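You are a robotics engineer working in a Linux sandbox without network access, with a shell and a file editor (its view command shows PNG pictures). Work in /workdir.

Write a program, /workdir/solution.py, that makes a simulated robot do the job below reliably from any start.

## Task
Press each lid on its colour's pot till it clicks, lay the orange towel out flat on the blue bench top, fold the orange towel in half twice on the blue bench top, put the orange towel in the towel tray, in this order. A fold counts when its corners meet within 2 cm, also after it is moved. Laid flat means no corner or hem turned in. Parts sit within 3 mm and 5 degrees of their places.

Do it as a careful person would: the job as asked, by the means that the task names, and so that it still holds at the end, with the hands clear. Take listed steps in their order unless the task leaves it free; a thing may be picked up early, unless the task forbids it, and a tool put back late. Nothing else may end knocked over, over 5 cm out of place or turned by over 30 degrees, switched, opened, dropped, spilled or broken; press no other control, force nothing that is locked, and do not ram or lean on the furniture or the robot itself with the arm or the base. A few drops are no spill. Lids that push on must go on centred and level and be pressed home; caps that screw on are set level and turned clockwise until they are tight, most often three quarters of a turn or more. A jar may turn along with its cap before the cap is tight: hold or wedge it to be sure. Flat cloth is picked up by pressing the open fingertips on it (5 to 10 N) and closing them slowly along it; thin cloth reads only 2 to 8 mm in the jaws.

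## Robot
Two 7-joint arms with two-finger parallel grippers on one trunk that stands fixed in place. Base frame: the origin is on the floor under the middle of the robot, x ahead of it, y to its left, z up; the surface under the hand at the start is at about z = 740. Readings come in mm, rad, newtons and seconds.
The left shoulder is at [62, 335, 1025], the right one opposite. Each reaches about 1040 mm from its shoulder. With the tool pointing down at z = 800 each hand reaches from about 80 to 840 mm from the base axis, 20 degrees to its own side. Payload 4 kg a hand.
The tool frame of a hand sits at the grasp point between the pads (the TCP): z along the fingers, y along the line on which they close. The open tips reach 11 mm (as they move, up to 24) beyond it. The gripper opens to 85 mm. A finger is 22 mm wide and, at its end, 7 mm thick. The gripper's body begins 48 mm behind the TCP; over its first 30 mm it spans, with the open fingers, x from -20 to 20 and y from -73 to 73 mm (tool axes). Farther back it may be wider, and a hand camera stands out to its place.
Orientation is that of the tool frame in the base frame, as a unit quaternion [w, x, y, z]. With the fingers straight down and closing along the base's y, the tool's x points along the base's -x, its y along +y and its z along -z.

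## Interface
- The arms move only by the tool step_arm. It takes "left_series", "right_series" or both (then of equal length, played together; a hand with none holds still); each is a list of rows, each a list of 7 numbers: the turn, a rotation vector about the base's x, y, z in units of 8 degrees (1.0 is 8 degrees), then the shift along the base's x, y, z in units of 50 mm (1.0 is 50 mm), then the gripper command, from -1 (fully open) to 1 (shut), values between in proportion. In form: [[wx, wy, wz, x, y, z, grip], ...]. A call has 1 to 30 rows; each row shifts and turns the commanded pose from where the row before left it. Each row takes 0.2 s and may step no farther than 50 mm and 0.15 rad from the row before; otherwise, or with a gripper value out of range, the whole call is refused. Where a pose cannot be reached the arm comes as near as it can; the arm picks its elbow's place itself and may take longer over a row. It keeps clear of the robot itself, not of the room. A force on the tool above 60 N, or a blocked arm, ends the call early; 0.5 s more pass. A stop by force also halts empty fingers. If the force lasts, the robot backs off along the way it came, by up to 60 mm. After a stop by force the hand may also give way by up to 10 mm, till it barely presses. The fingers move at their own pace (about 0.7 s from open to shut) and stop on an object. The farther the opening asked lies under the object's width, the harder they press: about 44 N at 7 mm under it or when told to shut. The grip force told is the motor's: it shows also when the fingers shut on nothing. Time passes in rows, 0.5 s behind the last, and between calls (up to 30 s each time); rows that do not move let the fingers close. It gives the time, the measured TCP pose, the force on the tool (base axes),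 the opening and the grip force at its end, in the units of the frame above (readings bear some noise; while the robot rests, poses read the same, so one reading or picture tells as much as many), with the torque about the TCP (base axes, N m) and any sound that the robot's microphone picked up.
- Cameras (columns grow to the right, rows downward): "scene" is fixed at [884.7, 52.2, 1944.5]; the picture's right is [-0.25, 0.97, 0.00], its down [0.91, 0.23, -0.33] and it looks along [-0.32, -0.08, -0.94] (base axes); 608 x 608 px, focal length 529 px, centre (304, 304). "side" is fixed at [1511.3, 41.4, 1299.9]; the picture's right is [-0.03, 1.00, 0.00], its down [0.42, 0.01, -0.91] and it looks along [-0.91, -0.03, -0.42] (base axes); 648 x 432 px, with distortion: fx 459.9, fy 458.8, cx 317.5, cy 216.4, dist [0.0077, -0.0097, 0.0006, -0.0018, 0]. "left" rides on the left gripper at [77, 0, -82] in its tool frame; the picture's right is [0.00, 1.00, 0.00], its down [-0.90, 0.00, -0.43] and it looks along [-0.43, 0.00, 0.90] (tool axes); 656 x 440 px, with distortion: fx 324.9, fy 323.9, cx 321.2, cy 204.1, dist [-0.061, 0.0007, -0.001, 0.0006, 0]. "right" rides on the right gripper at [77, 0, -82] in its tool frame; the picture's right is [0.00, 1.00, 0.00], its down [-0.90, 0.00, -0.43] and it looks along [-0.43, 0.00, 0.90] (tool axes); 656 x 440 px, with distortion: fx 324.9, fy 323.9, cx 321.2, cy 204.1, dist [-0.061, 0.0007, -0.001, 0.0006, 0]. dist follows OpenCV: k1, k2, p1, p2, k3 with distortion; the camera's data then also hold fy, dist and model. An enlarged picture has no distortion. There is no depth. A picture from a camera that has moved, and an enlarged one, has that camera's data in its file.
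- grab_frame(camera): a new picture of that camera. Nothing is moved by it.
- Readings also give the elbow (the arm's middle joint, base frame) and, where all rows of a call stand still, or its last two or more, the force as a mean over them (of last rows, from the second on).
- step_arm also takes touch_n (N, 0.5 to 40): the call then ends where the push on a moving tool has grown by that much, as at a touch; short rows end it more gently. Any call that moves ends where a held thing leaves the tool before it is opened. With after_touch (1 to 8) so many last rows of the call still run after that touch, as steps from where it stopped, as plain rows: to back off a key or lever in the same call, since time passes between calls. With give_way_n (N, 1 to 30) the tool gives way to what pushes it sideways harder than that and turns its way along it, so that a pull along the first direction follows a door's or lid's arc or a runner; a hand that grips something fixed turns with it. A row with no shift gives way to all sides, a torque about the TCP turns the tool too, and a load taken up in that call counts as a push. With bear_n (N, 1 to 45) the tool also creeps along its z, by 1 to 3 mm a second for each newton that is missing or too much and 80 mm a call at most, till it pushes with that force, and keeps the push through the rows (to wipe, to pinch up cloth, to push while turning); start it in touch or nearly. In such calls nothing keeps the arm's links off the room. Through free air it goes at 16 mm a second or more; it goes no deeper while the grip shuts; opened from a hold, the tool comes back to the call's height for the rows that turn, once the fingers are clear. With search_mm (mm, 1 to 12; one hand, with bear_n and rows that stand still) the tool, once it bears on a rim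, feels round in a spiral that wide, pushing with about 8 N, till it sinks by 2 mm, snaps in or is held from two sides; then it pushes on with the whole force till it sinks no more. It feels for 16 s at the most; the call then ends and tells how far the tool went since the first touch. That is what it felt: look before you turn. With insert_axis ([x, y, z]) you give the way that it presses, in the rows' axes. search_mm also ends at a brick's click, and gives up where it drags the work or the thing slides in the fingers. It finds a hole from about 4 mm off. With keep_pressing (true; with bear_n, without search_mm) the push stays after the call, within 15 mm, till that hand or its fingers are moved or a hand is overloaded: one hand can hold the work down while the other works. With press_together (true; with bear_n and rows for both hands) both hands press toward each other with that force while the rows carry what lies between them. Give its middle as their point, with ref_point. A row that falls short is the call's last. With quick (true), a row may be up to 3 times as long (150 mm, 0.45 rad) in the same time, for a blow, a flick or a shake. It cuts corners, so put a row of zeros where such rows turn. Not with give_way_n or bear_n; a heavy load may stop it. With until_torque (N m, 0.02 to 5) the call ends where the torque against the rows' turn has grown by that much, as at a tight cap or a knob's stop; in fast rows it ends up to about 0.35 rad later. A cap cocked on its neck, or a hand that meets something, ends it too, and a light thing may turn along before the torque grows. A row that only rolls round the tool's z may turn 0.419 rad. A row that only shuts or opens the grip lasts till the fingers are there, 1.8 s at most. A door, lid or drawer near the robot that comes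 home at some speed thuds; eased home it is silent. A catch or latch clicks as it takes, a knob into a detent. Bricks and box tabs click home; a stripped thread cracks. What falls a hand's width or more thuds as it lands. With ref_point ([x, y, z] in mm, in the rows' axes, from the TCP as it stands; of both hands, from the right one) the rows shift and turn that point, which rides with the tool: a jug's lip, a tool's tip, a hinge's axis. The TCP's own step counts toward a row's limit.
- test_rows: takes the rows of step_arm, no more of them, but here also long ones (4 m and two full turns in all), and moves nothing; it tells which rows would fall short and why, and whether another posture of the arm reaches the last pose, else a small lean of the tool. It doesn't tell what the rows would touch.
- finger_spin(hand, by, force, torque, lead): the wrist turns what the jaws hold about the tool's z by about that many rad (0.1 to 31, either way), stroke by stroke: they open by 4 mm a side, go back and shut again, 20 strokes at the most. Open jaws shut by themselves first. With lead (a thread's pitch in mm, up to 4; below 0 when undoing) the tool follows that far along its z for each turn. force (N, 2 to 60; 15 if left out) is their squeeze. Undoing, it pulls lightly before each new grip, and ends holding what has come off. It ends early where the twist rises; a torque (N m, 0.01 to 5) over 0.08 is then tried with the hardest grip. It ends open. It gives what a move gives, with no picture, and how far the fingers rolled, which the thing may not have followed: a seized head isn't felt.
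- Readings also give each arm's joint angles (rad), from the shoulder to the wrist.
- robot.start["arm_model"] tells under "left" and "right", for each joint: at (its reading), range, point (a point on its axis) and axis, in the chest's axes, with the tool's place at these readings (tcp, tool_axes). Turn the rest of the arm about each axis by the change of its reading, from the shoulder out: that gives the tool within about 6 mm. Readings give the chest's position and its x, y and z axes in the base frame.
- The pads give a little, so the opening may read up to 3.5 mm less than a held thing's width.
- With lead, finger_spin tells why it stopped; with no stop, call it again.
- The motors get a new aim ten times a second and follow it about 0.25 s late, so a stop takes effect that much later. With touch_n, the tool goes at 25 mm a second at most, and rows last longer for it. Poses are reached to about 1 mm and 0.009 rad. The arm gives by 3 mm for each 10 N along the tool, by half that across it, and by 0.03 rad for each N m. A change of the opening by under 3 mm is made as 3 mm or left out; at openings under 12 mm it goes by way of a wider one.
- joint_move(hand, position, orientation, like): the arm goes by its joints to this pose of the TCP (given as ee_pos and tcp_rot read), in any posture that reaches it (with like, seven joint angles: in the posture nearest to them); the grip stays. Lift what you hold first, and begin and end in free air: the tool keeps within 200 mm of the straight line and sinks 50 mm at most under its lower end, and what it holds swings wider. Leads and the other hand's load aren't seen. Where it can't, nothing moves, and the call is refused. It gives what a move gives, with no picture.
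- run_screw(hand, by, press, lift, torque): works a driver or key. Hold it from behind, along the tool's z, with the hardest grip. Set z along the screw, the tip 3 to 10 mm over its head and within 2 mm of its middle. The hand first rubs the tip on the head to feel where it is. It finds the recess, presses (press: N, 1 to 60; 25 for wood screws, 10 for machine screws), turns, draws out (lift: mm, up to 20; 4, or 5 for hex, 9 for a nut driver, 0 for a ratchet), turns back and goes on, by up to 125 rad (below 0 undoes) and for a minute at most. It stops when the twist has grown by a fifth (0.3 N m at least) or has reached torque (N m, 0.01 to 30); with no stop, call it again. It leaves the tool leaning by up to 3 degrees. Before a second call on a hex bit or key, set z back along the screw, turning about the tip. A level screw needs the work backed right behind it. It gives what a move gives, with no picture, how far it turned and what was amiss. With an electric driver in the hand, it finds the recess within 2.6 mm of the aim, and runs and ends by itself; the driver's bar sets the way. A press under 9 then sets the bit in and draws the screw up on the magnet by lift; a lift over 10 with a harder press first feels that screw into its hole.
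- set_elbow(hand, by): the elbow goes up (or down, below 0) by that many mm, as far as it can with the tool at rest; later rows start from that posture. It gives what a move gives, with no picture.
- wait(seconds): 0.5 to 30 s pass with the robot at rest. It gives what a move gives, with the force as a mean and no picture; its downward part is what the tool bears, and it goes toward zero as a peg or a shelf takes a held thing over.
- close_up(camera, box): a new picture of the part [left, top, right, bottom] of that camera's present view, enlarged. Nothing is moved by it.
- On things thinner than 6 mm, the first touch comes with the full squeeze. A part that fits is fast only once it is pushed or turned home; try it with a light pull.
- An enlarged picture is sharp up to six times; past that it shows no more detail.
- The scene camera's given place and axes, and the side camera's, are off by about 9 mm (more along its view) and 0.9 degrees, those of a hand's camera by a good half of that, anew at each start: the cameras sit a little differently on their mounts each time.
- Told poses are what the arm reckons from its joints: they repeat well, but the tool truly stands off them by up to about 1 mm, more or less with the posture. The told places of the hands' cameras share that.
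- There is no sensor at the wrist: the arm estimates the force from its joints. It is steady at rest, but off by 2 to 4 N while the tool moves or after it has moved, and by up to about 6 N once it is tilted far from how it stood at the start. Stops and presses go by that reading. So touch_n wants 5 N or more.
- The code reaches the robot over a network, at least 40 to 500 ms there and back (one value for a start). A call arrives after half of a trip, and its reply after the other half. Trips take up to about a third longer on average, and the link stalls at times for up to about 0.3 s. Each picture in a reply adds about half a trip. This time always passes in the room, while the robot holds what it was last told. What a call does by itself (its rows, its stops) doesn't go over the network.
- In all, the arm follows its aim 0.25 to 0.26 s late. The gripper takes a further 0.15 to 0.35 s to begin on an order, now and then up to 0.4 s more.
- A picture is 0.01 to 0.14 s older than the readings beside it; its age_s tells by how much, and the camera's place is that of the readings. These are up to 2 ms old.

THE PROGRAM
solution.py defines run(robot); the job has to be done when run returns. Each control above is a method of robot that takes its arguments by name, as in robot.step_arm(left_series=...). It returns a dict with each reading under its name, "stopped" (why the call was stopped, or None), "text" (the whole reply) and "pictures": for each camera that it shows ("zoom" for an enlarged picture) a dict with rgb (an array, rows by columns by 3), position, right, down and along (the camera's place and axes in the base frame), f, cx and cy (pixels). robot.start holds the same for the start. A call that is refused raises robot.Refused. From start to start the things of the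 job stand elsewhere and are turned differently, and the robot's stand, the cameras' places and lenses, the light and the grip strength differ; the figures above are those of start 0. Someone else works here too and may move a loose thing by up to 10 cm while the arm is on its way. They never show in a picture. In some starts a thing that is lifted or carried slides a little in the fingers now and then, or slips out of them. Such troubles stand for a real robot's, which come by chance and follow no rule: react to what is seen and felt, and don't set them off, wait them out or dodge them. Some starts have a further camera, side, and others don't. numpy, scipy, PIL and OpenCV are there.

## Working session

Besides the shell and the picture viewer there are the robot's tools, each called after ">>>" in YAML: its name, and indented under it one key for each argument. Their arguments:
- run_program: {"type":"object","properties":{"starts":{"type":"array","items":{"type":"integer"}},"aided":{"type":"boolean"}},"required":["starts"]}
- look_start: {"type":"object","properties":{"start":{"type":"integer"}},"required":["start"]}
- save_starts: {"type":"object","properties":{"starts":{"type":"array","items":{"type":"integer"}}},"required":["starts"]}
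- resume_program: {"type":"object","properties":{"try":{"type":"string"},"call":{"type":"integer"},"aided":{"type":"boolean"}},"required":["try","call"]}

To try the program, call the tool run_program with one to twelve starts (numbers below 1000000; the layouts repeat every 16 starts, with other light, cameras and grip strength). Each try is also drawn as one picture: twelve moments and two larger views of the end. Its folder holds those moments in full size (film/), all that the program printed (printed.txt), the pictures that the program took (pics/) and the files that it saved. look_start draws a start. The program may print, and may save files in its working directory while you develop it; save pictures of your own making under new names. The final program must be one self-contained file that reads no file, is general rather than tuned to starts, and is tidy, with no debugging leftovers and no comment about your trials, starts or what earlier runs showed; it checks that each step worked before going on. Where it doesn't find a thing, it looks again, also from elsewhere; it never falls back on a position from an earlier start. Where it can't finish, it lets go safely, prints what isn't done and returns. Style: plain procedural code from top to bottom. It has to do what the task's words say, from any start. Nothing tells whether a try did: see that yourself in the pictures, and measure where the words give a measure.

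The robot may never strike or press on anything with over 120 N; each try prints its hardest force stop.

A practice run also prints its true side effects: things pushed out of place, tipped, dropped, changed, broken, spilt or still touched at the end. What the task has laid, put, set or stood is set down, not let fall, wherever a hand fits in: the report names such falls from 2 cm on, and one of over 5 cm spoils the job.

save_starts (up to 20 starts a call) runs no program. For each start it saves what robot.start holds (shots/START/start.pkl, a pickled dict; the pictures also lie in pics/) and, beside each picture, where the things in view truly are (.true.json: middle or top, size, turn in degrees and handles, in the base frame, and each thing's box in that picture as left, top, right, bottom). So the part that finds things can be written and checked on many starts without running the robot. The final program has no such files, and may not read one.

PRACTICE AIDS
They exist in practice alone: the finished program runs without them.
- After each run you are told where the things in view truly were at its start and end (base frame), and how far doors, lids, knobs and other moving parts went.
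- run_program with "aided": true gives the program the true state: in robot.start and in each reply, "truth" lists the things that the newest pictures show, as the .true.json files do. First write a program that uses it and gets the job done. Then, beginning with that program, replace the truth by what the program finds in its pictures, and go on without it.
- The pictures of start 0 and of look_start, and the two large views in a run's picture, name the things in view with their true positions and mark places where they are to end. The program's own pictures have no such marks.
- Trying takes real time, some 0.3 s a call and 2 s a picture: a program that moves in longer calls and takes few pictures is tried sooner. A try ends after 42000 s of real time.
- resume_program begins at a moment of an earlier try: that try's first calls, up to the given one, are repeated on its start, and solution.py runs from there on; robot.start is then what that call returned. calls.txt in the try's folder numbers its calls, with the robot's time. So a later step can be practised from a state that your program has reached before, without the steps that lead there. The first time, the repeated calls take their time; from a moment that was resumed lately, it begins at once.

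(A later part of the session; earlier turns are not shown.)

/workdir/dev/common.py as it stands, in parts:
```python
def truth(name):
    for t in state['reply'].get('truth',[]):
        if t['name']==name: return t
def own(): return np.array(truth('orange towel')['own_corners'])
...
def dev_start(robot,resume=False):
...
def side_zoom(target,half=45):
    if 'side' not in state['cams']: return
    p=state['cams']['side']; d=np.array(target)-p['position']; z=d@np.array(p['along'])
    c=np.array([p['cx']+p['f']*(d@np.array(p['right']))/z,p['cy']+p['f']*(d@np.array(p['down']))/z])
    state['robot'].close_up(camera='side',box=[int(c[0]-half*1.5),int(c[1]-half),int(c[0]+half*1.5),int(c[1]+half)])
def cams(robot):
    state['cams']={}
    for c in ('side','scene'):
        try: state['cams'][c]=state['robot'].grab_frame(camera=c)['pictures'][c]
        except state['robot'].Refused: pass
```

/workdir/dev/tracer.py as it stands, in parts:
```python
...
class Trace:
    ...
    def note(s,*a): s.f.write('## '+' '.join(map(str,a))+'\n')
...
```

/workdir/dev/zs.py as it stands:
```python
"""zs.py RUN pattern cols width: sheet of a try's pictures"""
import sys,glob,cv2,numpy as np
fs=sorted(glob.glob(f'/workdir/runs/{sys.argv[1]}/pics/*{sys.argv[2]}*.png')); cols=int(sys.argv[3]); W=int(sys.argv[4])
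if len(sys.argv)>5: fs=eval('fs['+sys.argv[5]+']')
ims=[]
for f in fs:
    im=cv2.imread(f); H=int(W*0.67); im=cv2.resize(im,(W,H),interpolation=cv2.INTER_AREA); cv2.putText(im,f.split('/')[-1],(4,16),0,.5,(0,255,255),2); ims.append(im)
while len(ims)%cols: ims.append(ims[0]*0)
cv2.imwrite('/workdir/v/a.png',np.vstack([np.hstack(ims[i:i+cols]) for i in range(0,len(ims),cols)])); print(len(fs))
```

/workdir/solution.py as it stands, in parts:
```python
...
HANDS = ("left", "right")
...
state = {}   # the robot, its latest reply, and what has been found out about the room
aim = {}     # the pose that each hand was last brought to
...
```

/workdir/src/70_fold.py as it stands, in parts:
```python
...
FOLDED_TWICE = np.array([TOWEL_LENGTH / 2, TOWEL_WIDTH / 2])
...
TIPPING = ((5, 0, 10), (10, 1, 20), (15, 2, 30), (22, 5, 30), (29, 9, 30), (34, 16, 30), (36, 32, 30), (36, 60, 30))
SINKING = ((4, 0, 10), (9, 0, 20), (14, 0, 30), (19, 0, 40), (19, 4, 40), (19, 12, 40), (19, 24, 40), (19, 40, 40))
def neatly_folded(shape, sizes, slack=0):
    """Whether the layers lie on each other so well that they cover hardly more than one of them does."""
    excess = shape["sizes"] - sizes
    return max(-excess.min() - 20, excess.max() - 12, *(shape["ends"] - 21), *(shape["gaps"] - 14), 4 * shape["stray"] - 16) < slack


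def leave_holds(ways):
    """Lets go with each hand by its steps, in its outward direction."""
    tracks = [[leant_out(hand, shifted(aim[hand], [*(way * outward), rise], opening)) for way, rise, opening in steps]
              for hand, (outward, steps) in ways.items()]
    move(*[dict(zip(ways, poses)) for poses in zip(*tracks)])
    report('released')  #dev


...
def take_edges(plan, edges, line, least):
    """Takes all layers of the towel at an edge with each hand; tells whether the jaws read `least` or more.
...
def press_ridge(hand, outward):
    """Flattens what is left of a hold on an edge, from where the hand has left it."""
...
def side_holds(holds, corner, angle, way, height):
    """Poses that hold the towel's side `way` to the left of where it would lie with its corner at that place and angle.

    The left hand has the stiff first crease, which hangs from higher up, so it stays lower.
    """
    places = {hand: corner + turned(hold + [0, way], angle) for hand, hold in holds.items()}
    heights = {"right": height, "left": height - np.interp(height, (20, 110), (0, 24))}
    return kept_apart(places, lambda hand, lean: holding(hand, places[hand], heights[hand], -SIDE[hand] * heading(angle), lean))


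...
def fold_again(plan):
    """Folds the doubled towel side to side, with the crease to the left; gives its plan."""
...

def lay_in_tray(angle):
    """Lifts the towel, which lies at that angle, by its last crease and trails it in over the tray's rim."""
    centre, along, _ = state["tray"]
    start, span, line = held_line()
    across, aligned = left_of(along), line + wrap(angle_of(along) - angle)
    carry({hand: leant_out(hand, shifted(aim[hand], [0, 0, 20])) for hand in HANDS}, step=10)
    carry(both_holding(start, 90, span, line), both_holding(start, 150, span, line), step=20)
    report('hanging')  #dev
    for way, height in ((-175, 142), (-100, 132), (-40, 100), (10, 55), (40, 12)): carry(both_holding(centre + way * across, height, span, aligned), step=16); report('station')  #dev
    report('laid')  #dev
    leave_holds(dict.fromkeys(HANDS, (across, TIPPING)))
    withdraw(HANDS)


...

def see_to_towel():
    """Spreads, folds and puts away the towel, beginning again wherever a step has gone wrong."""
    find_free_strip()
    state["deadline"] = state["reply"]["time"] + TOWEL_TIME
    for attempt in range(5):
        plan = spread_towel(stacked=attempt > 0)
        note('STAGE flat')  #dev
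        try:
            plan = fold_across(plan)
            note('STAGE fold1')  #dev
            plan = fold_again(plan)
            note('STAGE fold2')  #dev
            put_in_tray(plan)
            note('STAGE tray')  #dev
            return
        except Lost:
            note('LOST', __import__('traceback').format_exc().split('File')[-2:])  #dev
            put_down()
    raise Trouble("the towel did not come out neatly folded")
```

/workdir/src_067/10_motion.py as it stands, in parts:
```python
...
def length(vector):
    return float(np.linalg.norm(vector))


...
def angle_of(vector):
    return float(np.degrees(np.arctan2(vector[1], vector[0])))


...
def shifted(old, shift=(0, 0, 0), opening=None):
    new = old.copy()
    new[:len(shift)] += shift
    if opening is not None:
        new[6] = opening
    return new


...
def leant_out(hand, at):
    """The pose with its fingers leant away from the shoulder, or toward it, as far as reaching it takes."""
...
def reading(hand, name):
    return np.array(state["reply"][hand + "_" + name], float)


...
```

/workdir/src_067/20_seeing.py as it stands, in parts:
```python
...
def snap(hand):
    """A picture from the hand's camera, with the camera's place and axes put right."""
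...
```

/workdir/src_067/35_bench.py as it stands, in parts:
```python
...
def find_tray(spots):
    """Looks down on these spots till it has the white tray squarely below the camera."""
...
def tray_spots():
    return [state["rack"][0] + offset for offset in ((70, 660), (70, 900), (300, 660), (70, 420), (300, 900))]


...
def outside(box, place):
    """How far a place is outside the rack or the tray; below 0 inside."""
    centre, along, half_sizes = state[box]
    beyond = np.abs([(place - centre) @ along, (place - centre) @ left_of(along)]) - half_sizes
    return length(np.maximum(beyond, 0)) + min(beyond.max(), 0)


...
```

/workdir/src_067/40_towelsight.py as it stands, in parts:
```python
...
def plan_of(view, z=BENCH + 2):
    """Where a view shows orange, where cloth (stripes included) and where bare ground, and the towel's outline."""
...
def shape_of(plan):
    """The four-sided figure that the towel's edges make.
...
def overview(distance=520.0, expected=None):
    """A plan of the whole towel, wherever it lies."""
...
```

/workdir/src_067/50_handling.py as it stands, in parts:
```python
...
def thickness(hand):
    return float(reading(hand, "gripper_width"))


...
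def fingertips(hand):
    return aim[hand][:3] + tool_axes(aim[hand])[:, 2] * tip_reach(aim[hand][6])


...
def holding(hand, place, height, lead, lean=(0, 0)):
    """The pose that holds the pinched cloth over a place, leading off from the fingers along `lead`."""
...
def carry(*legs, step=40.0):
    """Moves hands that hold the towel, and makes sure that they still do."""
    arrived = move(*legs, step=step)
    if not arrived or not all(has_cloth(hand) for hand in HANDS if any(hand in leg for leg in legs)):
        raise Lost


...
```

```bash
cd /workdir; grep "## " runs/070_start105/trace.txt | cut -c1-230; python3 dev/zs.py 070_start105 "" 6 320 "6:"
```

```text
## shape [464. -88.] -90 [292.1 208. ] [3.4 0.2] [1.5 0.2 3.  6.5] 1.3
## undisturbed [np.float64(1.0), np.float64(0.982)]
## LG down tips [375, -227, 1] [566, -212, 4] c0,c3,c2,c1 [[364, -237, 1], [363, -230, 3], [361, 62, 3], [362, 56, 1]] most 299 top 12.0 [(38.5, 0.0), (47.9, 0.1)] Fx -0.3 leans [0. 3.] [ -6. -15.]
## LG shut tips [375, -204, 2] [548, -212, 4] c0,c3,c2,c1 [[366, -207, 1], [364, -207, 5], [361, 55, 3], [362, 51, 1]] most 262 top 18.0 [(5.0, 5.2), (6.8, 26.5)] Fx -2.8 leans [0. 8.] [ -6. -15.]
## pinched right [ 375. -204.] w 6.8 g 27.2 lean 8 twist 180
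## pinched left [ 547. -208.] w 2.5 g 31.8 lean 17 twist -80
## LG eased tips [374, -204, 12] [546, -210, 12] c0,c3,c2,c1 [[365, -206, 11], [363, -207, 15], [362, 56, 3], [363, 52, 1]] most 263 top 27.0 [(2.5, 31.8), (6.8, 27.2)] Fx 0.1 leans [0. 8.] [ -7. -15.]
## LG hanging tips [374, -220, 287] [543, -227, 262] c0,c3,c2,c1 [[365, -222, 283], [361, -222, 286], [365, -212, 23], [366, -221, 21]] most 265 top 305.0 [(2.5, 31.5), (6.8, 26.7)] Fx 4.9 leans [22. -1.] [ 11. -13.]
## LG station tips [375, -9, 175] [547, -16, 148] c0,c3,c2,c1 [[366, -11, 173], [363, -12, 176], [377, -124, 1], [385, -132, 2]] most 213 top 191.0 [(2.5, 32.2), (6.8, 27.4)] Fx 3.1 leans [12. -1.] [ 0. -0.]
## corner [ 382. -133.] 8.5 [0.22 0.46 0.7  0.   0.   0.  ]
## LG station tips [382, -42, 84] [554, -25, 63] c0,c3,c2,c1 [[373, -45, 82], [370, -46, 86], [376, -124, 1], [385, -132, 2]] most 121 top 100.0 [(2.5, 32.2), (6.8, 26.5)] Fx 1.9 leans [12.  2.] [0. 0.]
## corner [352.  31.] -89.1 [0.43 0.6  0.19 0.   0.   0.  ]
## corner [ 381. -133.] 8.0 [0.2  0.42 0.69 0.   0.   0.  ]
## LG laid tips [389, -104, 12] [562, -87, 11] c0,c3,c2,c1 [[380, -107, 9], [377, -108, 13], [375, -125, 1], [384, -134, 3]] most 29 top 31.0 [(2.5, 31.6), (6.8, 27.0)] Fx 0.9 leans [12.  1.] [ 0. -0.]
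## LG released tips [391, -123, 53] [598, -80, 70] c0,c3,c2,c1 [[383, -127, 3], [380, -125, 6], [377, -127, 1], [385, -135, 1]] most 12 top 21.0 [(30.2, 0.2), (40.3, 0.0)] Fx -1.2 leans [12.  1.] [-0. -0.]
## LG before press tips [391, -123, 53] [598, -80, 70] c0,c3,c2,c1 [[383, -127, 3], [380, -125, 6], [377, -127, 1], [385, -135, 1]] most 12 top 21.0 [(30.2, 0.2), (40.3, 0.0)] Fx -1.2 leans [12.  1.] [-0. -0.]
## LG pressed tips [393, -137, 9] [598, -80, 70] c0,c3,c2,c1 [[384, -135, 2], [381, -134, 3], [377, -127, 1], [386, -136, 1]] most 13 top 21.0 [(30.2, 0.0), (40.3, 0.1)] Fx -0.8 leans [12.  1.] [-0. -0.]
## LG after press tips [393, -137, 53] [598, -80, 70] c0,c3,c2,c1 [[384, -133, 3], [381, -132, 4], [377, -126, 1], [385, -135, 1]] most 12 top 21.0 [(30.2, 0.0), (40.3, 0.1)] Fx -0.3 leans [12.  1.] [-0. -0.]
## LG overview tips [393, -556, 249] [476, 30, 284] c0,c3,c2,c1 [[384, -133, 3], [381, -132, 4], [377, -126, 1], [385, -135, 1]] most 12 top 21.0 [(85.3, 0.1), (85.3, 0.1)] Fx -0.6 leans [-0.  0.] [  0. -23.]
## STAGE fold2
## tray [592. 329.] -5 [300. 240.]
## shape [472. -50.] 8 [206.8 142.7] [12.4  4.5] [0.4 2.  5.3 1.6] 1.3
## undisturbed [np.float64(0.966), np.float64(1.0)]
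## LG down tips [380, 4, 5] [551, 26, 2] c0,c3,c2,c1 [[384, -133, 3], [381, -132, 4], [377, -126, 1], [385, -135, 1]] most 12 top 19.0 [(43.2, 0.4), (43.2, 0.2)] Fx 0.1 leans [13. -4.] [ 1. -6.]
## LG shut tips [384, -14, 4] [555, 4, 2] c0,c3,c2,c1 [[383, -138, 3], [379, -134, 5], [376, -132, 1], [384, -141, 1]] most 12 top 22.0 [(12.2, 31.0), (11.2, 31.6)] Fx -0.3 leans [13. -6.] [ 2. -8.]
## pinched left [554.   5.] w 11.9 g 30.2 lean 8 twist 0
## pinched right [382. -17.] w 10.4 g 30.2 lean 14 twist -180
## LG eased tips [383, -17, 13] [554, 4, 11] c0,c3,c2,c1 [[384, -142, 3], [379, -137, 6], [377, -136, 1], [385, -145, 1]] most 12 top 30.0 [(11.9, 30.2), (10.4, 30.2)] Fx -0.6 leans [13. -6.] [ 1. -8.]
## LG hanging tips [384, -17, 153] [554, 4, 151] c0,c3,c2,c1 [[447, -41, 2], [375, -19, 40], [370, -15, 15], [448, -43, 1]] most 86 top 167.0 [(11.9, 29.7), (10.4, 30.4)] Fx 1.0 leans [12.  1.] [-0.  0.]
## LG station tips [491, 163, 144] [664, 145, 141] c0,c3,c2,c1 [[554, 89, 3], [483, 163, 31], [478, 168, 6], [554, 86, 1]] most 112 top 159.0 [(11.9, 29.8), (10.4, 30.2)] Fx 0.8 leans [12. -1.] [-0.  0.]
## LG station tips [497, 236, 135] [670, 221, 132] c0,c3,c2,c1 [[572, 125, 3], [484, 212, 23], [480, 214, 1], [572, 122, 1]] most 130 top 149.0 [(11.9, 29.6), (10.4, 30.0)] Fx -1.1 leans [12. -1.] [-0.  0.]
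## LG station tips [503, 298, 103] [674, 280, 101] c0,c3,c2,c1 [[578, 129, 3], [478, 209, 25], [478, 207, 11], [578, 127, 1]] most 132 top 120.0 [(11.9, 29.4), (10.4, 30.0)] Fx 0.1 leans [12.  8.] [-0. -0.]
## LG station tips [507, 347, 58] [679, 331, 55] c0,c3,c2,c1 [[571, 180, 41], [479, 251, 7], [477, 238, 5], [571, 174, 39]] most 124 top 74.0 [(11.9, 29.6), (10.4, 30.6)] Fx 1.2 leans [11. 17.] [ 0. -0.]
## LG station tips [509, 377, 17] [681, 361, 12] c0,c3,c2,c1 [[584, 202, 58], [481, 263, 7], [479, 249, 5], [584, 199, 60]] most 132 top 60.0 [(11.9, 29.4), (10.4, 29.8)] Fx -1.2 leans [13. 20.] [-0.  0.]
## LG laid tips [509, 377, 17] [681, 361, 12] c0,c3,c2,c1 [[584, 202, 58], [481, 263, 7], [479, 249, 5], [584, 199, 60]] most 132 top 60.0 [(11.9, 29.4), (10.4, 29.8)] Fx -1.2 leans [13. 20.] [-0.  0.]
## LG released tips [513, 415, 78] [684, 396, 73] c0,c3,c2,c1 [[583, 204, 54], [487, 268, 7], [480, 254, 5], [583, 201, 55]] most 127 top 55.0 [(29.9, 0.0), (30.2, 0.0)] Fx 0.7 leans [17. 27.] [0. 0.]
## LG overview tips [392, -555, 249] [593, 364, 284] c0,c3,c2,c1 [[583, 204, 54], [487, 268, 7], [480, 254, 5], [583, 201, 55]] most 127 top 55.0 [(85.3, 0.0), (85.0, 0.0)] Fx 1.8 leans [-0. -0.] [ -0. -23.]
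## shape [594. 299.] -5 [206.2 190.1] [73.3  9.1] [13.3 14.8 35.4 23.3] 12.8
## LOST [' "solution.py", line 1696, in run\n    plan=fold_again(plan); note(\'STAGE fold2\'); state[\'tr\']=1; put_in_tray(plan); note(\'STAGE tray\')\n                                                               ~~~~~~~~~~~^^^
## shape [594. 299.] -5 [206.2 190. ] [73.6 10.2] [13.6 14.5 35.2 23.4] 12.8
## LG down tips [392, -555, 249] [684, 260, 8] c0,c3,c2,c1 [[585, 209, 53], [487, 268, 7], [480, 254, 5], [585, 207, 55]] most 125 top 55.0 [(41.8, 0.6), (85.0, 0.0)] Fx 1.4 leans [-0. -0.] [-6.  1.]
## LG shut tips [392, -555, 249] [667, 260, 12] c0,c3,c2,c1 [[584, 211, 53], [498, 261, 7], [479, 254, 5], [585, 209, 53]] most 125 top 53.0 [(5.8, 20.2), (85.0, 0.0)] Fx 1.3 leans [-0. -0.] [-7.  1.]
## pinched left [664. 261.] w 5.0 g 19.1 lean 8 twist 90
## LG eased tips [392, -555, 249] [664, 261, 19] c0,c3,c2,c1 [[584, 211, 52], [498, 261, 7], [479, 254, 5], [585, 209, 53]] most 125 top 53.0 [(5.0, 19.1), (85.0, 0.0)] Fx 1.2 leans [-0. -0.] [-8.  1.]
## LG hanging tips [392, -555, 249] [470, 277, 249] c0,c3,c2,c1 [[418, 247, 124], [476, 260, 93], [493, 269, 5], [427, 219, 141]] most 159 top 268.0 [(5.0, 18.7), (85.0, 0.2)] Fx 0.9 leans [-0. -0.] [0. 0.]
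## LG station tips [392, -555, 249] [550, 270, 152] c0,c3,c2,c1 [[507, 210, 39], [493, 272, 14], [492, 270, 5], [511, 201, 49]] most 84 top 171.0 [(5.0, 18.8), (85.0, 0.1)] Fx 0.6 leans [-0. -0.] [0. 0.]
## LG laid tips [392, -555, 249] [667, 260, 13] c0,c3,c2,c1 [[546, 216, 28], [511, 271, 17], [492, 270, 7], [566, 215, 35]] most 96 top 53.0 [(5.0, 19.5), (85.0, 0.0)] Fx 0.6 leans [-0. -0.] [-0. -0.]
## LG released tips [392, -555, 249] [686, 259, 54] c0,c3,c2,c1 [[551, 216, 25], [517, 269, 17], [492, 270, 7], [572, 214, 35]] most 102 top 53.0 [(39.6, 0.0), (85.0, 0.0)] Fx 0.6 leans [-0. -0.] [-0. -0.]
## LG overview tips [392, -555, 249] [592, 403, 284] c0,c3,c2,c1 [[551, 216, 25], [517, 269, 17], [492, 270, 7], [572, 214, 35]] most 102 top 53.0 [(85.0, 0.2), (85.0, 0.1)] Fx 0.3 leans [-0. -0.] [  0. -23.]
## shape [582. 291.] -18 [219.8 149.3] [109.8   1.1] [33.5 17.8  8.8 22.3] 12.3
29
```

View /workdir/v/a.png

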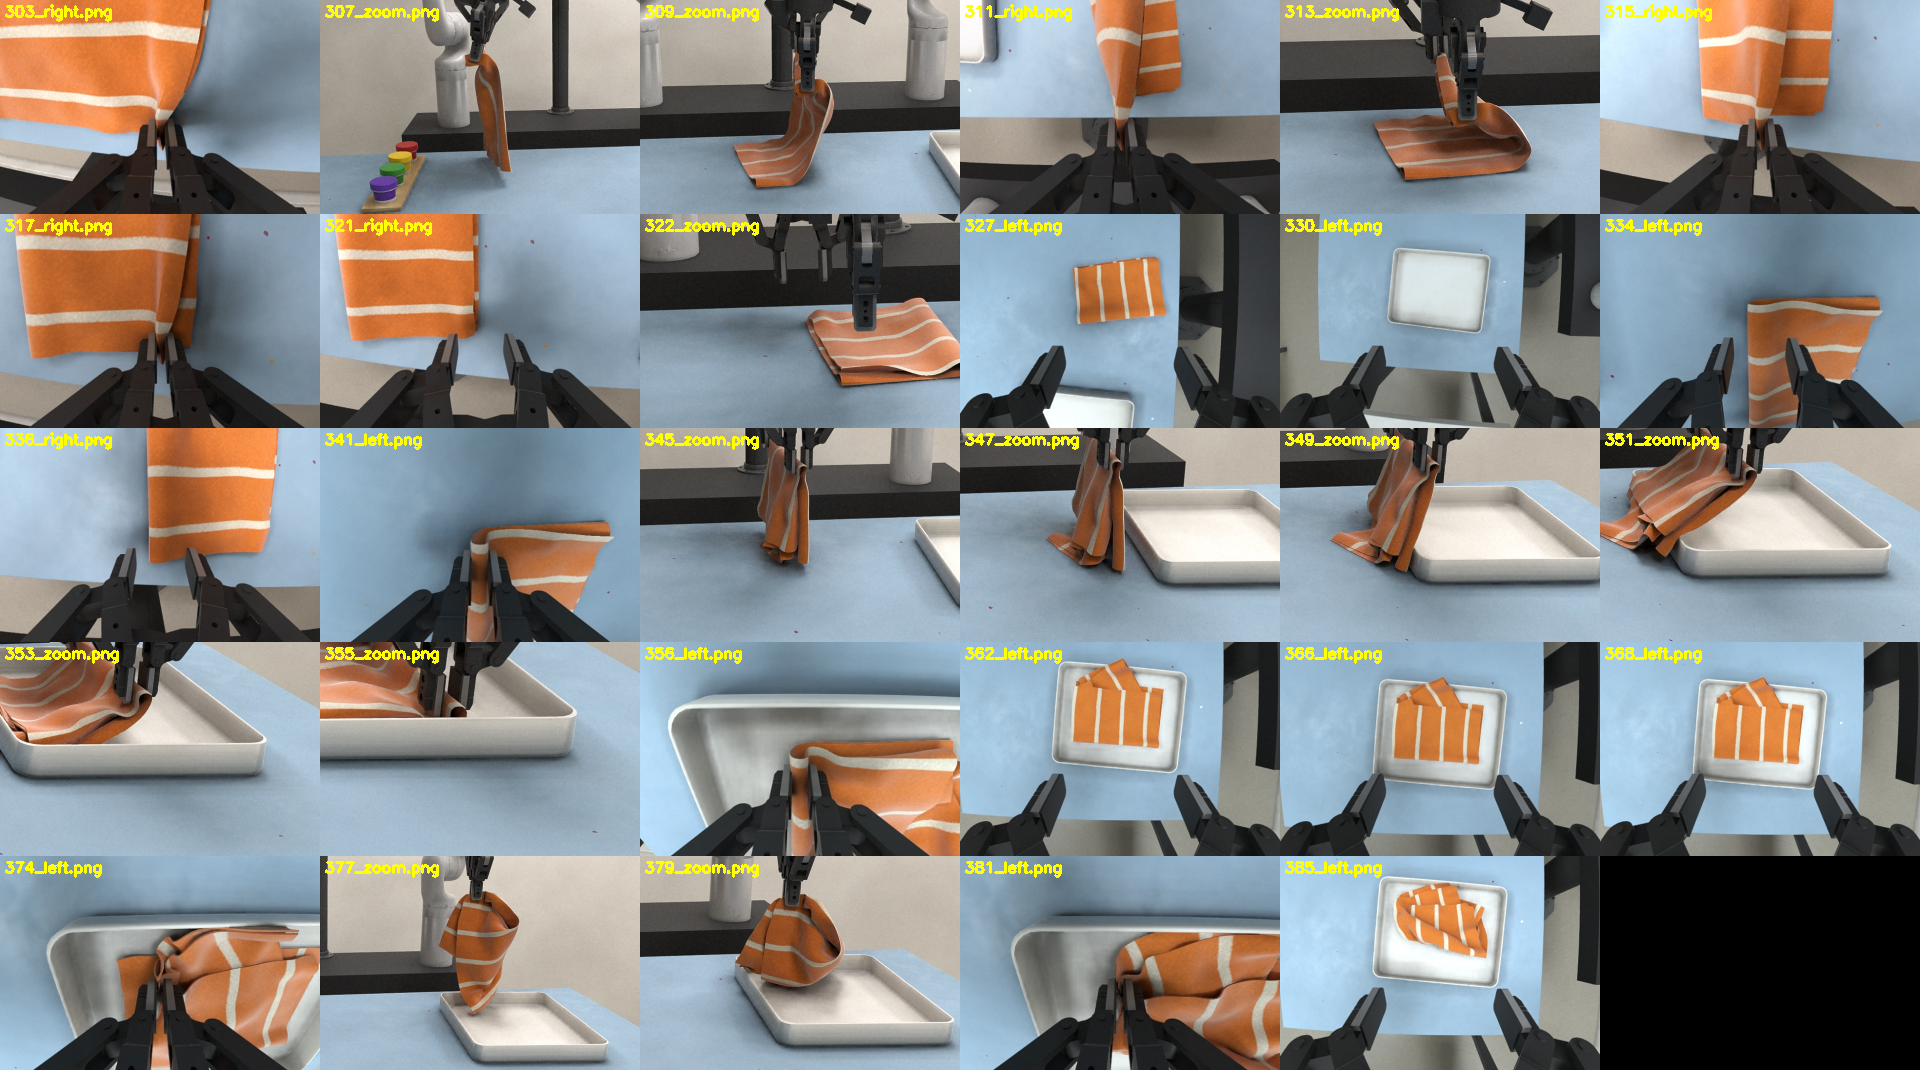

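```bash
cd /workdir; cp src/70_fold.py dev/70_twohandB.txt; python3 - <<'EOF'
p='src/70_fold.py'; s=open(p).read()
a=s.index('def lay_in_tray'); b=s.index('def see_to_towel')
new='''def lay_in_tray(lying):
    """Lifts the towel, which lies along that direction, by its far end and trails it in over the tray's near rim."""
    centre, along, _ = state["tray"]
    start = fingertips("left")[:2]
    carry({"left": leant_out("left", shifted(aim["left"], [0, 0, 20]))}, step=10)
    carry(*[{"left": holding("left", start - way * lying, height, -lying)} for way, height in ((35, 115), (85, 195), (110, 250))], step=24)
    report('hanging')  #dev
    carry({"left": holding("left", centre - 205 * along, 250, -along)}, step=30)
    for way, height in ((-205, 198), (-130, 190), (-60, 150), (15, 85), (78, 12)): carry({"left": holding("left", centre + way * along, height, -along)}, step=16); report('station')  #dev
    report('laid')  #dev
    leave_holds({"left": (along, TIPPING)})


def put_in_tray(plan):
    """Takes the folded towel by its first crease into the tray, and checks that it lies there as neatly."""
    find_tray([state["tray"][0]] + tray_spots())
    for count in range(4):
        shape = shape_of(plan)
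        if not neatly_folded(shape, FOLDED_TWICE, 8 if count else 0):
            break
        along = shape["along"]
        edge = shape["centre"] + along * shape["sizes"][0] / 2
        if take_edges(plan, {"left": (edge, -along, 24, angle_of(along) + 90, 5, 8)}, along, {"left": 3.0}):
            lay_in_tray(along)
            shape = shape_of(overview(400, state["tray"][0]))
            if neatly_folded(shape, FOLDED_TWICE, 2) and max(outside("tray", corner) for corner in shape["corners"]) < 0:
                return
            break
        plan = overview(400, shape["centre"])
    raise Lost


'''
s=s[:a]+new+s[b:]
open(p,'w').write(s)
EOF
cat > dev/lg.py <<'EOF'
def lg(tag):
    o=own(); f=fingertips('right')
    note('LG',tag,'tips',np.round(f-[0,0,740]).astype(int).tolist(),np.round(fingertips('left')-[0,0,740]).astype(int).tolist(),'c0,c3,c2,c1',[np.round(o[i]-[0,0,740]).astype(int).tolist() for i in (0,3,2,1)],'most',round(max(length(p-q) for p in o for q in o)),'top',truth('orange towel')['top_z']-740,[(thickness(h),float(reading(h,'grasp_force'))) for h in HANDS],'leans',np.round(aim['right'][3:5]),np.round(aim['left'][3:5]))
def report(tag):
    if truth('orange towel'): lg(tag)
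    if not state.get('tr'): return
    h='left'
    if tag in('eased','laid','hanging','down'): state['robot'].grab_frame(camera=h)
    if tag in('station','hanging','eased','down','shut'): side_zoom(fingertips(h)*[1,1,.5]+[0,0,370],26+(fingertips(h)[2]-740)/5)
EOF
cat > dev/exp31.py <<'EOF'
def run(robot):
    dev_start(robot,True); state['near']=321.; state['middle']=-86.5; cams(robot)
    plan=plan_of(snap('left'))
    try:
        plan=fold_again(plan); note('STAGE fold2'); state['tr']=1; put_in_tray(plan); note('STAGE tray')
    except Lost: note('LOST',__import__('traceback').format_exc().split('File')[-2:])
EOF
python3 build.py dev/common.py dev/lg.py dev/exp31.py
```

```text
1694 lines
```

>>> resume_program:
  try: "038_start105"
  call: 248
  aided: true

```text
start 105: the program ran to its end; ended at 521 s after 67 calls; force stops 0; side effects: none; picture: runs/071_start105/film.png
truly, at the start (base frame, mm): red pot lid middle [569.0, -550.0, 746.0], turned 15.0 degrees; yellow pot lid middle [754.0, -382.0, 746.0], turned 174.0 degrees; green pot lid middle [707.0, -514.0, 746.0], turned -136.0 degrees; purple pot lid middle [472.0, -515.0, 746.0], turned 153.0 degrees; orange towel middle [623.0, -16.0, 758.0], its own corners [[634.0, -37.0, 741.0], [691.0, -107.0, 758.0], [699.0, -28.0, 741.0], [551.0, 97.0, 741.0]], 29% lying open; blue bench top top [680.0, -100.0, 740.0], turned -90.0 degrees; tray top [592.0, 329.0, 744.0], turned -95.0 degrees
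truly, at the end (base frame, mm): red pot lid middle [406.0, -400.0, 783.0], turned 26.0 degrees; yellow pot lid middle [482.0, -400.0, 783.0], turned 169.0 degrees; green pot lid middle [558.0, -400.0, 783.0], turned -128.0 degrees; purple pot lid middle [634.0, -400.0, 783.0], turned 171.0 degrees; orange towel middle [584.0, 328.0, 749.0], its own corners [[484.0, 260.0, 746.0], [487.0, 249.0, 745.0], [455.0, 285.0, 745.0], [483.0, 263.0, 748.0]], 27% lying open; blue bench top top [680.0, -100.0, 740.0], turned -90.0 degrees; tray top [592.0, 329.0, 744.0], turned -95.0 degrees; towel tray middle [592.0, 329.0, 757.0], turned -95.0 degrees
```

```bash
cd /workdir; grep "## " runs/071_start105/trace.txt | cut -c1-230; python3 dev/zs.py 071_start105 "" 5 384 "8:"
```

```text
## shape [464. -88.] -90 [292.1 208. ] [3.4 0.4] [1.5 0.2 3.  6.5] 1.3
## undisturbed [np.float64(1.0), np.float64(0.979)]
## LG down tips [375, -228, 1] [566, -211, 4] c0,c3,c2,c1 [[364, -237, 1], [362, -230, 3], [361, 62, 3], [362, 56, 1]] most 299 top 13.0 [(38.5, 0.1), (47.9, 0.5)] leans [0. 3.] [ -6. -15.]
## LG shut tips [376, -204, 2] [550, -212, 4] c0,c3,c2,c1 [[368, -207, 1], [366, -207, 5], [363, 58, 3], [364, 53, 1]] most 265 top 20.0 [(5.8, 5.7), (8.3, 11.0)] leans [0. 8.] [ -7. -16.]
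## slack [('right', 7.9, 10.8)]
## pinched right [ 375. -204.] w 6.8 g 19.8 lean 8 twist -180
## pinched left [ 547. -208.] w 2.5 g 32.0 lean 17 twist -80
## LG eased tips [375, -204, 12] [546, -210, 11] c0,c3,c2,c1 [[367, -206, 10], [365, -207, 15], [364, 59, 3], [365, 55, 1]] most 266 top 27.0 [(2.5, 32.0), (6.8, 19.8)] leans [0. 8.] [ -7. -15.]
## LG hanging tips [374, -220, 287] [545, -226, 262] c0,c3,c2,c1 [[368, -221, 282], [364, -221, 287], [365, -220, 26], [366, -229, 20]] most 267 top 309.0 [(2.5, 32.2), (4.3, 32.3)] leans [24. -1.] [ 12. -14.]
## LG station tips [374, -9, 174] [547, -15, 148] c0,c3,c2,c1 [[367, -10, 171], [364, -10, 176], [374, -126, 1], [383, -135, 3]] most 214 top 192.0 [(2.5, 31.6), (4.3, 31.7)] leans [12. -0.] [ 0. -0.]
## corner [ 380. -137.] 11.0 [0.23 0.56 0.67 0.   0.   0.  ]
## LG station tips [377, -47, 84] [547, -22, 65] c0,c3,c2,c1 [[370, -49, 81], [367, -50, 86], [374, -127, 1], [384, -136, 3]] most 121 top 103.0 [(2.5, 31.2), (4.3, 31.6)] leans [12.  2.] [-0.  0.]
## corner [344.  24.] -86.6 [0.46 0.49 0.11 0.04 0.   0.  ]
## corner [ 380. -138.] 11.0 [0.31 0.58 0.71 0.   0.   0.  ]
## LG laid tips [387, -108, 11] [557, -81, 10] c0,c3,c2,c1 [[380, -110, 8], [378, -111, 13], [373, -130, 1], [382, -140, 2]] most 31 top 31.0 [(2.5, 31.7), (4.3, 31.7)] leans [12.  2.] [-0. -0.]
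## LG released tips [391, -127, 53] [593, -74, 69] c0,c3,c2,c1 [[384, -126, 5], [380, -124, 8], [378, -135, 1], [389, -145, 3]] most 23 top 23.0 [(30.2, 0.1), (40.3, 0.1)] leans [12.  2.] [-0. -0.]
## LG before press tips [391, -127, 53] [593, -74, 69] c0,c3,c2,c1 [[384, -126, 5], [380, -124, 8], [378, -135, 1], [389, -145, 3]] most 23 top 23.0 [(30.2, 0.1), (40.3, 0.1)] leans [12.  2.] [-0. -0.]
## LG pressed tips [393, -140, 8] [593, -74, 69] c0,c3,c2,c1 [[385, -136, 4], [383, -140, 5], [379, -136, 1], [390, -146, 3]] most 15 top 21.0 [(30.2, 0.1), (40.3, 0.1)] leans [12.  2.] [-0. -0.]
## LG after press tips [393, -141, 53] [593, -74, 69] c0,c3,c2,c1 [[385, -136, 3], [382, -138, 4], [378, -136, 1], [389, -146, 1]] most 15 top 21.0 [(30.2, 0.1), (40.3, 0.1)] leans [12.  2.] [-0. -0.]
## LG overview tips [393, -554, 250] [471, 28, 284] c0,c3,c2,c1 [[385, -136, 3], [382, -138, 4], [378, -136, 1], [389, -146, 1]] most 15 top 21.0 [(85.3, 0.1), (85.3, 0.0)] leans [-0.  0.] [  0. -23.]
## STAGE fold2
## tray [593. 328.] -5 [301. 240.]
## shape [471. -55.] 11 [207.4 145.6] [16.6  6.1] [2.3 1.9 9.1 1.2] 1.3
## undisturbed [np.float64(0.959)]
## LG down tips [393, -554, 250] [569, -36, 2] c0,c3,c2,c1 [[385, -136, 3], [382, -138, 4], [378, -136, 1], [389, -146, 1]] most 15 top 22.0 [(40.3, 0.0), (85.3, 0.1)] leans [-0.  0.] [-6. -1.]
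## LG shut tips [393, -554, 250] [551, -39, 2] c0,c3,c2,c1 [[383, -135, 3], [380, -137, 4], [376, -135, 1], [387, -146, 1]] most 16 top 32.0 [(4.7, 7.6), (85.3, 0.0)] leans [-0.  0.] [-8. -2.]
## slack [('left', 4.3, 6.3)]
## pinched left [549. -40.] w 3.6 g 32.0 lean 8 twist 90
## LG eased tips [393, -554, 250] [548, -39, 12] c0,c3,c2,c1 [[380, -136, 3], [377, -137, 4], [373, -135, 1], [384, -146, 1]] most 16 top 43.0 [(3.6, 32.0), (85.3, 0.2)] leans [-0.  0.] [-8. -2.]
## LG hanging tips [393, -554, 250] [440, -60, 250] c0,c3,c2,c1 [[445, -121, 60], [441, -116, 63], [444, -97, 30], [446, -130, 63]] most 47 top 277.0 [(3.2, 31.5), (85.3, 0.1)] leans [-0.  0.] [-0.  0.]
## LG station tips [393, -554, 250] [388, 344, 197] c0,c3,c2,c1 [[379, 280, 10], [376, 285, 13], [377, 302, 1], [381, 271, 12]] most 33 top 225.0 [(3.2, 31.4), (85.3, 0.1)] leans [-0.  0.] [ 0. -0.]
## LG station tips [393, -554, 250] [463, 338, 190] c0,c3,c2,c1 [[431, 277, 4], [426, 282, 4], [406, 298, 1], [432, 265, 7]] most 42 top 218.0 [(3.2, 31.5), (85.3, 0.1)] leans [-0.  0.] [ 0. -0.]
## LG station tips [393, -554, 250] [534, 333, 150] c0,c3,c2,c1 [[424, 277, 2], [420, 283, 1], [405, 298, 1], [425, 265, 5]] most 39 top 180.0 [(3.2, 32.0), (85.3, 0.0)] leans [-0.  0.] [ 0. -0.]
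## LG station tips [393, -554, 250] [606, 327, 85] c0,c3,c2,c1 [[451, 265, 6], [450, 269, 8], [442, 288, 23], [454, 254, 5]] most 40 top 116.0 [(3.2, 31.8), (85.3, 0.0)] leans [-0.  0.] [-0. -0.]
## LG station tips [393, -554, 250] [671, 322, 13] c0,c3,c2,c1 [[482, 260, 6], [480, 265, 8], [454, 284, 5], [485, 249, 5]] most 47 top 44.0 [(3.2, 31.9), (85.3, 0.1)] leans [-0.  0.] [-0.  0.]
## LG laid tips [393, -554, 250] [671, 322, 13] c0,c3,c2,c1 [[482, 260, 6], [480, 265, 8], [454, 284, 5], [485, 249, 5]] most 47 top 44.0 [(3.2, 31.9), (85.3, 0.1)] leans [-0.  0.] [-0.  0.]
## LG released tips [393, -554, 250] [707, 319, 73] c0,c3,c2,c1 [[484, 260, 6], [483, 263, 8], [455, 285, 5], [487, 249, 5]] most 48 top 31.0 [(29.9, 0.0), (85.3, 0.0)] leans [-0.  0.] [0. 0.]
## LG overview tips [393, -554, 250] [592, 403, 284] c0,c3,c2,c1 [[484, 260, 6], [483, 263, 8], [455, 285, 5], [487, 249, 5]] most 48 top 31.0 [(85.3, 0.0), (85.3, 0.0)] leans [-0.  0.] [  0. -23.]
## shape [579. 325.] -2 [226.3 150.6] [ 0.2 19.9] [ 7.6  5.5 26.6  4.8] 5.9
## LOST [' "solution.py", line 1693, in run\n    plan=fold_again(plan); note(\'STAGE fold2\'); state[\'tr\']=1; put_in_tray(plan); note(\'STAGE tray\')\n                                                               ~~~~~~~~~~~^^^
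17
```

View /workdir/v/a.png

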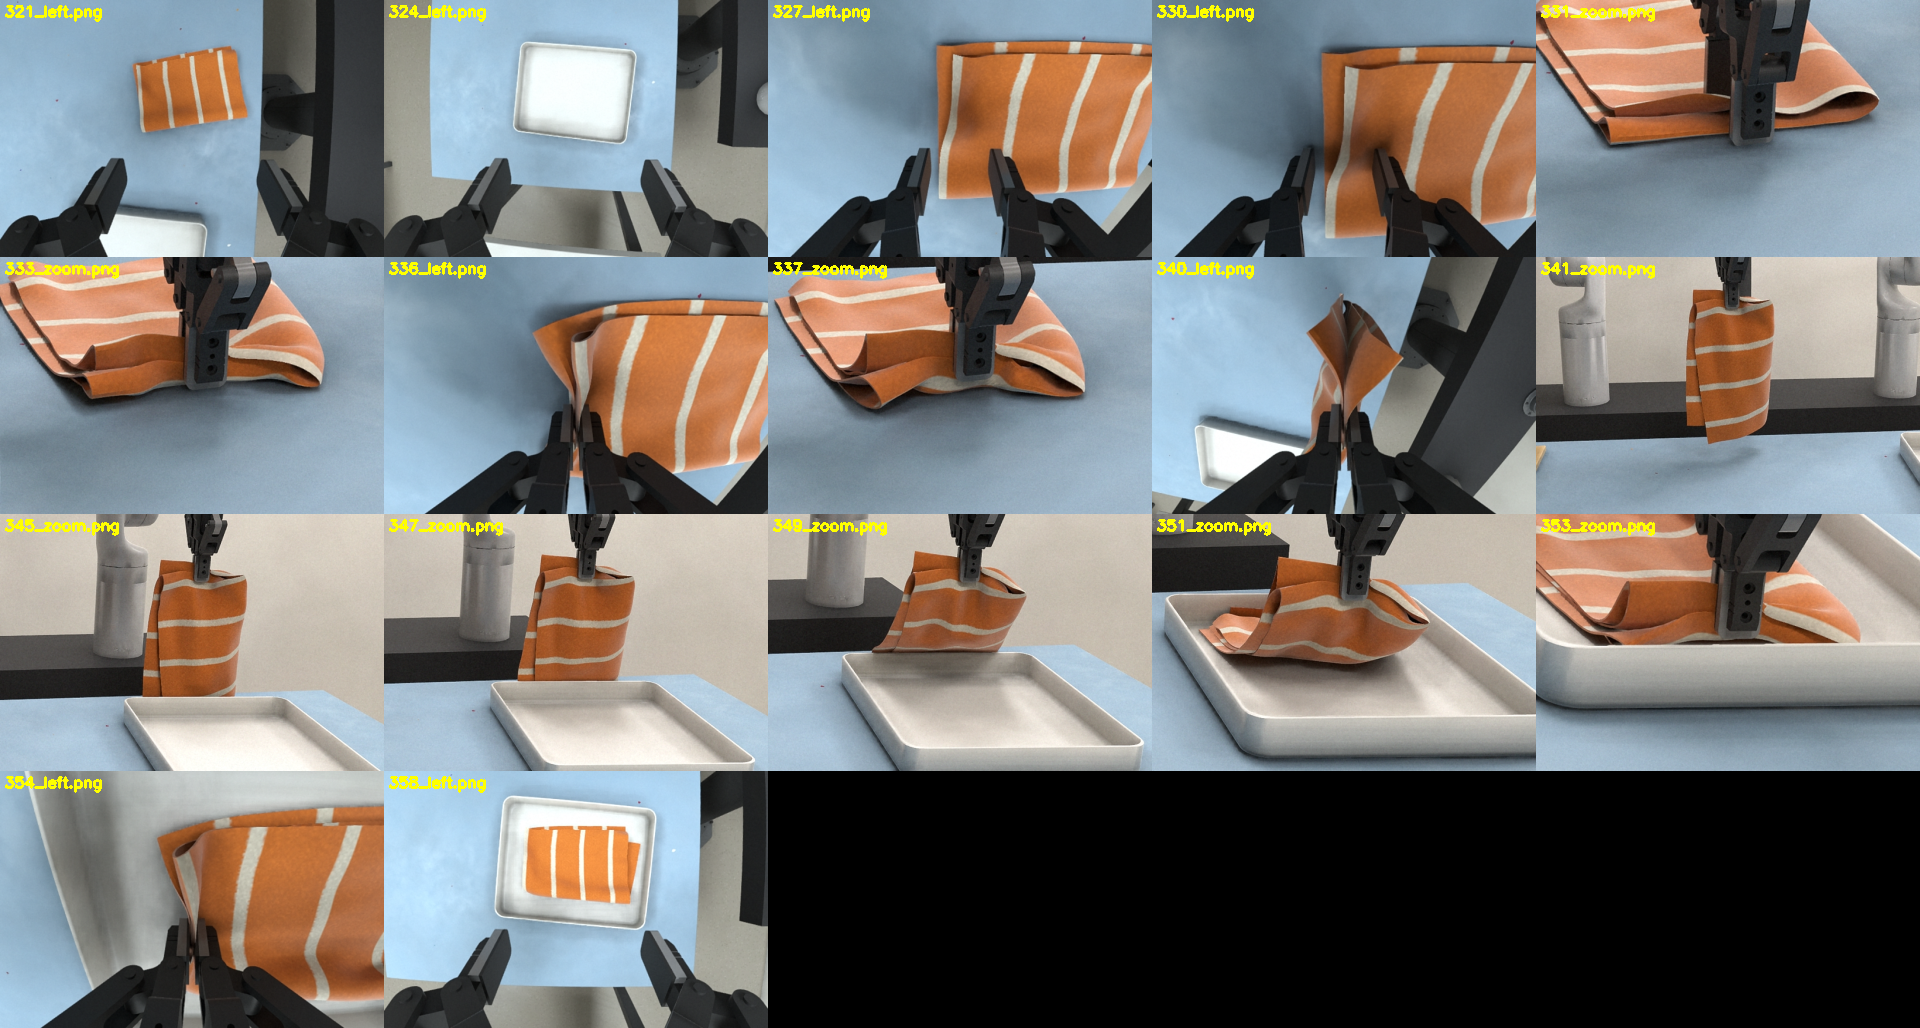

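```bash
cd /workdir; python3 - <<'EOF'
p='src/70_fold.py'; s=open(p).read()
s=s.replace('(edge, -along, 24, angle_of(along) + 90, 5, 8)','(edge, -along, 33, angle_of(along) + 90, 4, 6)')
s=s.replace("(20, 110), (0, 24))","(20, 110), (0, 29))")
s=s.replace('''    leave_holds({"left": (along, TIPPING)})
''','''    leave_holds({"left": (along, SINKING)})
    press_ridge("left", along)
''').replace("(15, 85), (78, 12)","(10, 85), (72, 13)")
open(p,'w').write(s)
EOF
sed -i "s/'eased','down','shut')/'eased','down','shut','released','after press')/" dev/lg.py
python3 build.py dev/common.py dev/lg.py dev/exp31.py
```

```text
1695 lines
```

>>> resume_program:
  try: "038_start105"
  call: 248
  aided: true

```text
start 105: the program ran to its end; ended at 522 s after 70 calls; force stops 0; side effects: none; picture: runs/072_start105/film.png
truly, at the start (base frame, mm): red pot lid middle [569.0, -550.0, 746.0], turned 15.0 degrees; yellow pot lid middle [754.0, -382.0, 746.0], turned 174.0 degrees; green pot lid middle [707.0, -514.0, 746.0], turned -136.0 degrees; purple pot lid middle [472.0, -515.0, 746.0], turned 153.0 degrees; orange towel middle [623.0, -16.0, 758.0], its own corners [[634.0, -37.0, 741.0], [691.0, -107.0, 758.0], [699.0, -28.0, 741.0], [551.0, 97.0, 741.0]], 29% lying open; blue bench top top [680.0, -100.0, 740.0], turned -90.0 degrees; tray top [592.0, 329.0, 744.0], turned -95.0 degrees
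truly, at the end (base frame, mm): red pot lid middle [406.0, -400.0, 783.0], turned 26.0 degrees; yellow pot lid middle [482.0, -400.0, 783.0], turned 169.0 degrees; green pot lid middle [558.0, -400.0, 783.0], turned -128.0 degrees; purple pot lid middle [634.0, -400.0, 783.0], turned 171.0 degrees; orange towel middle [593.0, 345.0, 750.0], its own corners [[483.0, 302.0, 747.0], [477.0, 301.0, 745.0], [461.0, 327.0, 745.0], [481.0, 305.0, 749.0]], 26% lying open; blue bench top top [680.0, -100.0, 740.0], turned -90.0 degrees; tray top [592.0, 329.0, 744.0], turned -95.0 degrees; towel tray middle [592.0, 329.0, 757.0], turned -95.0 degrees
```

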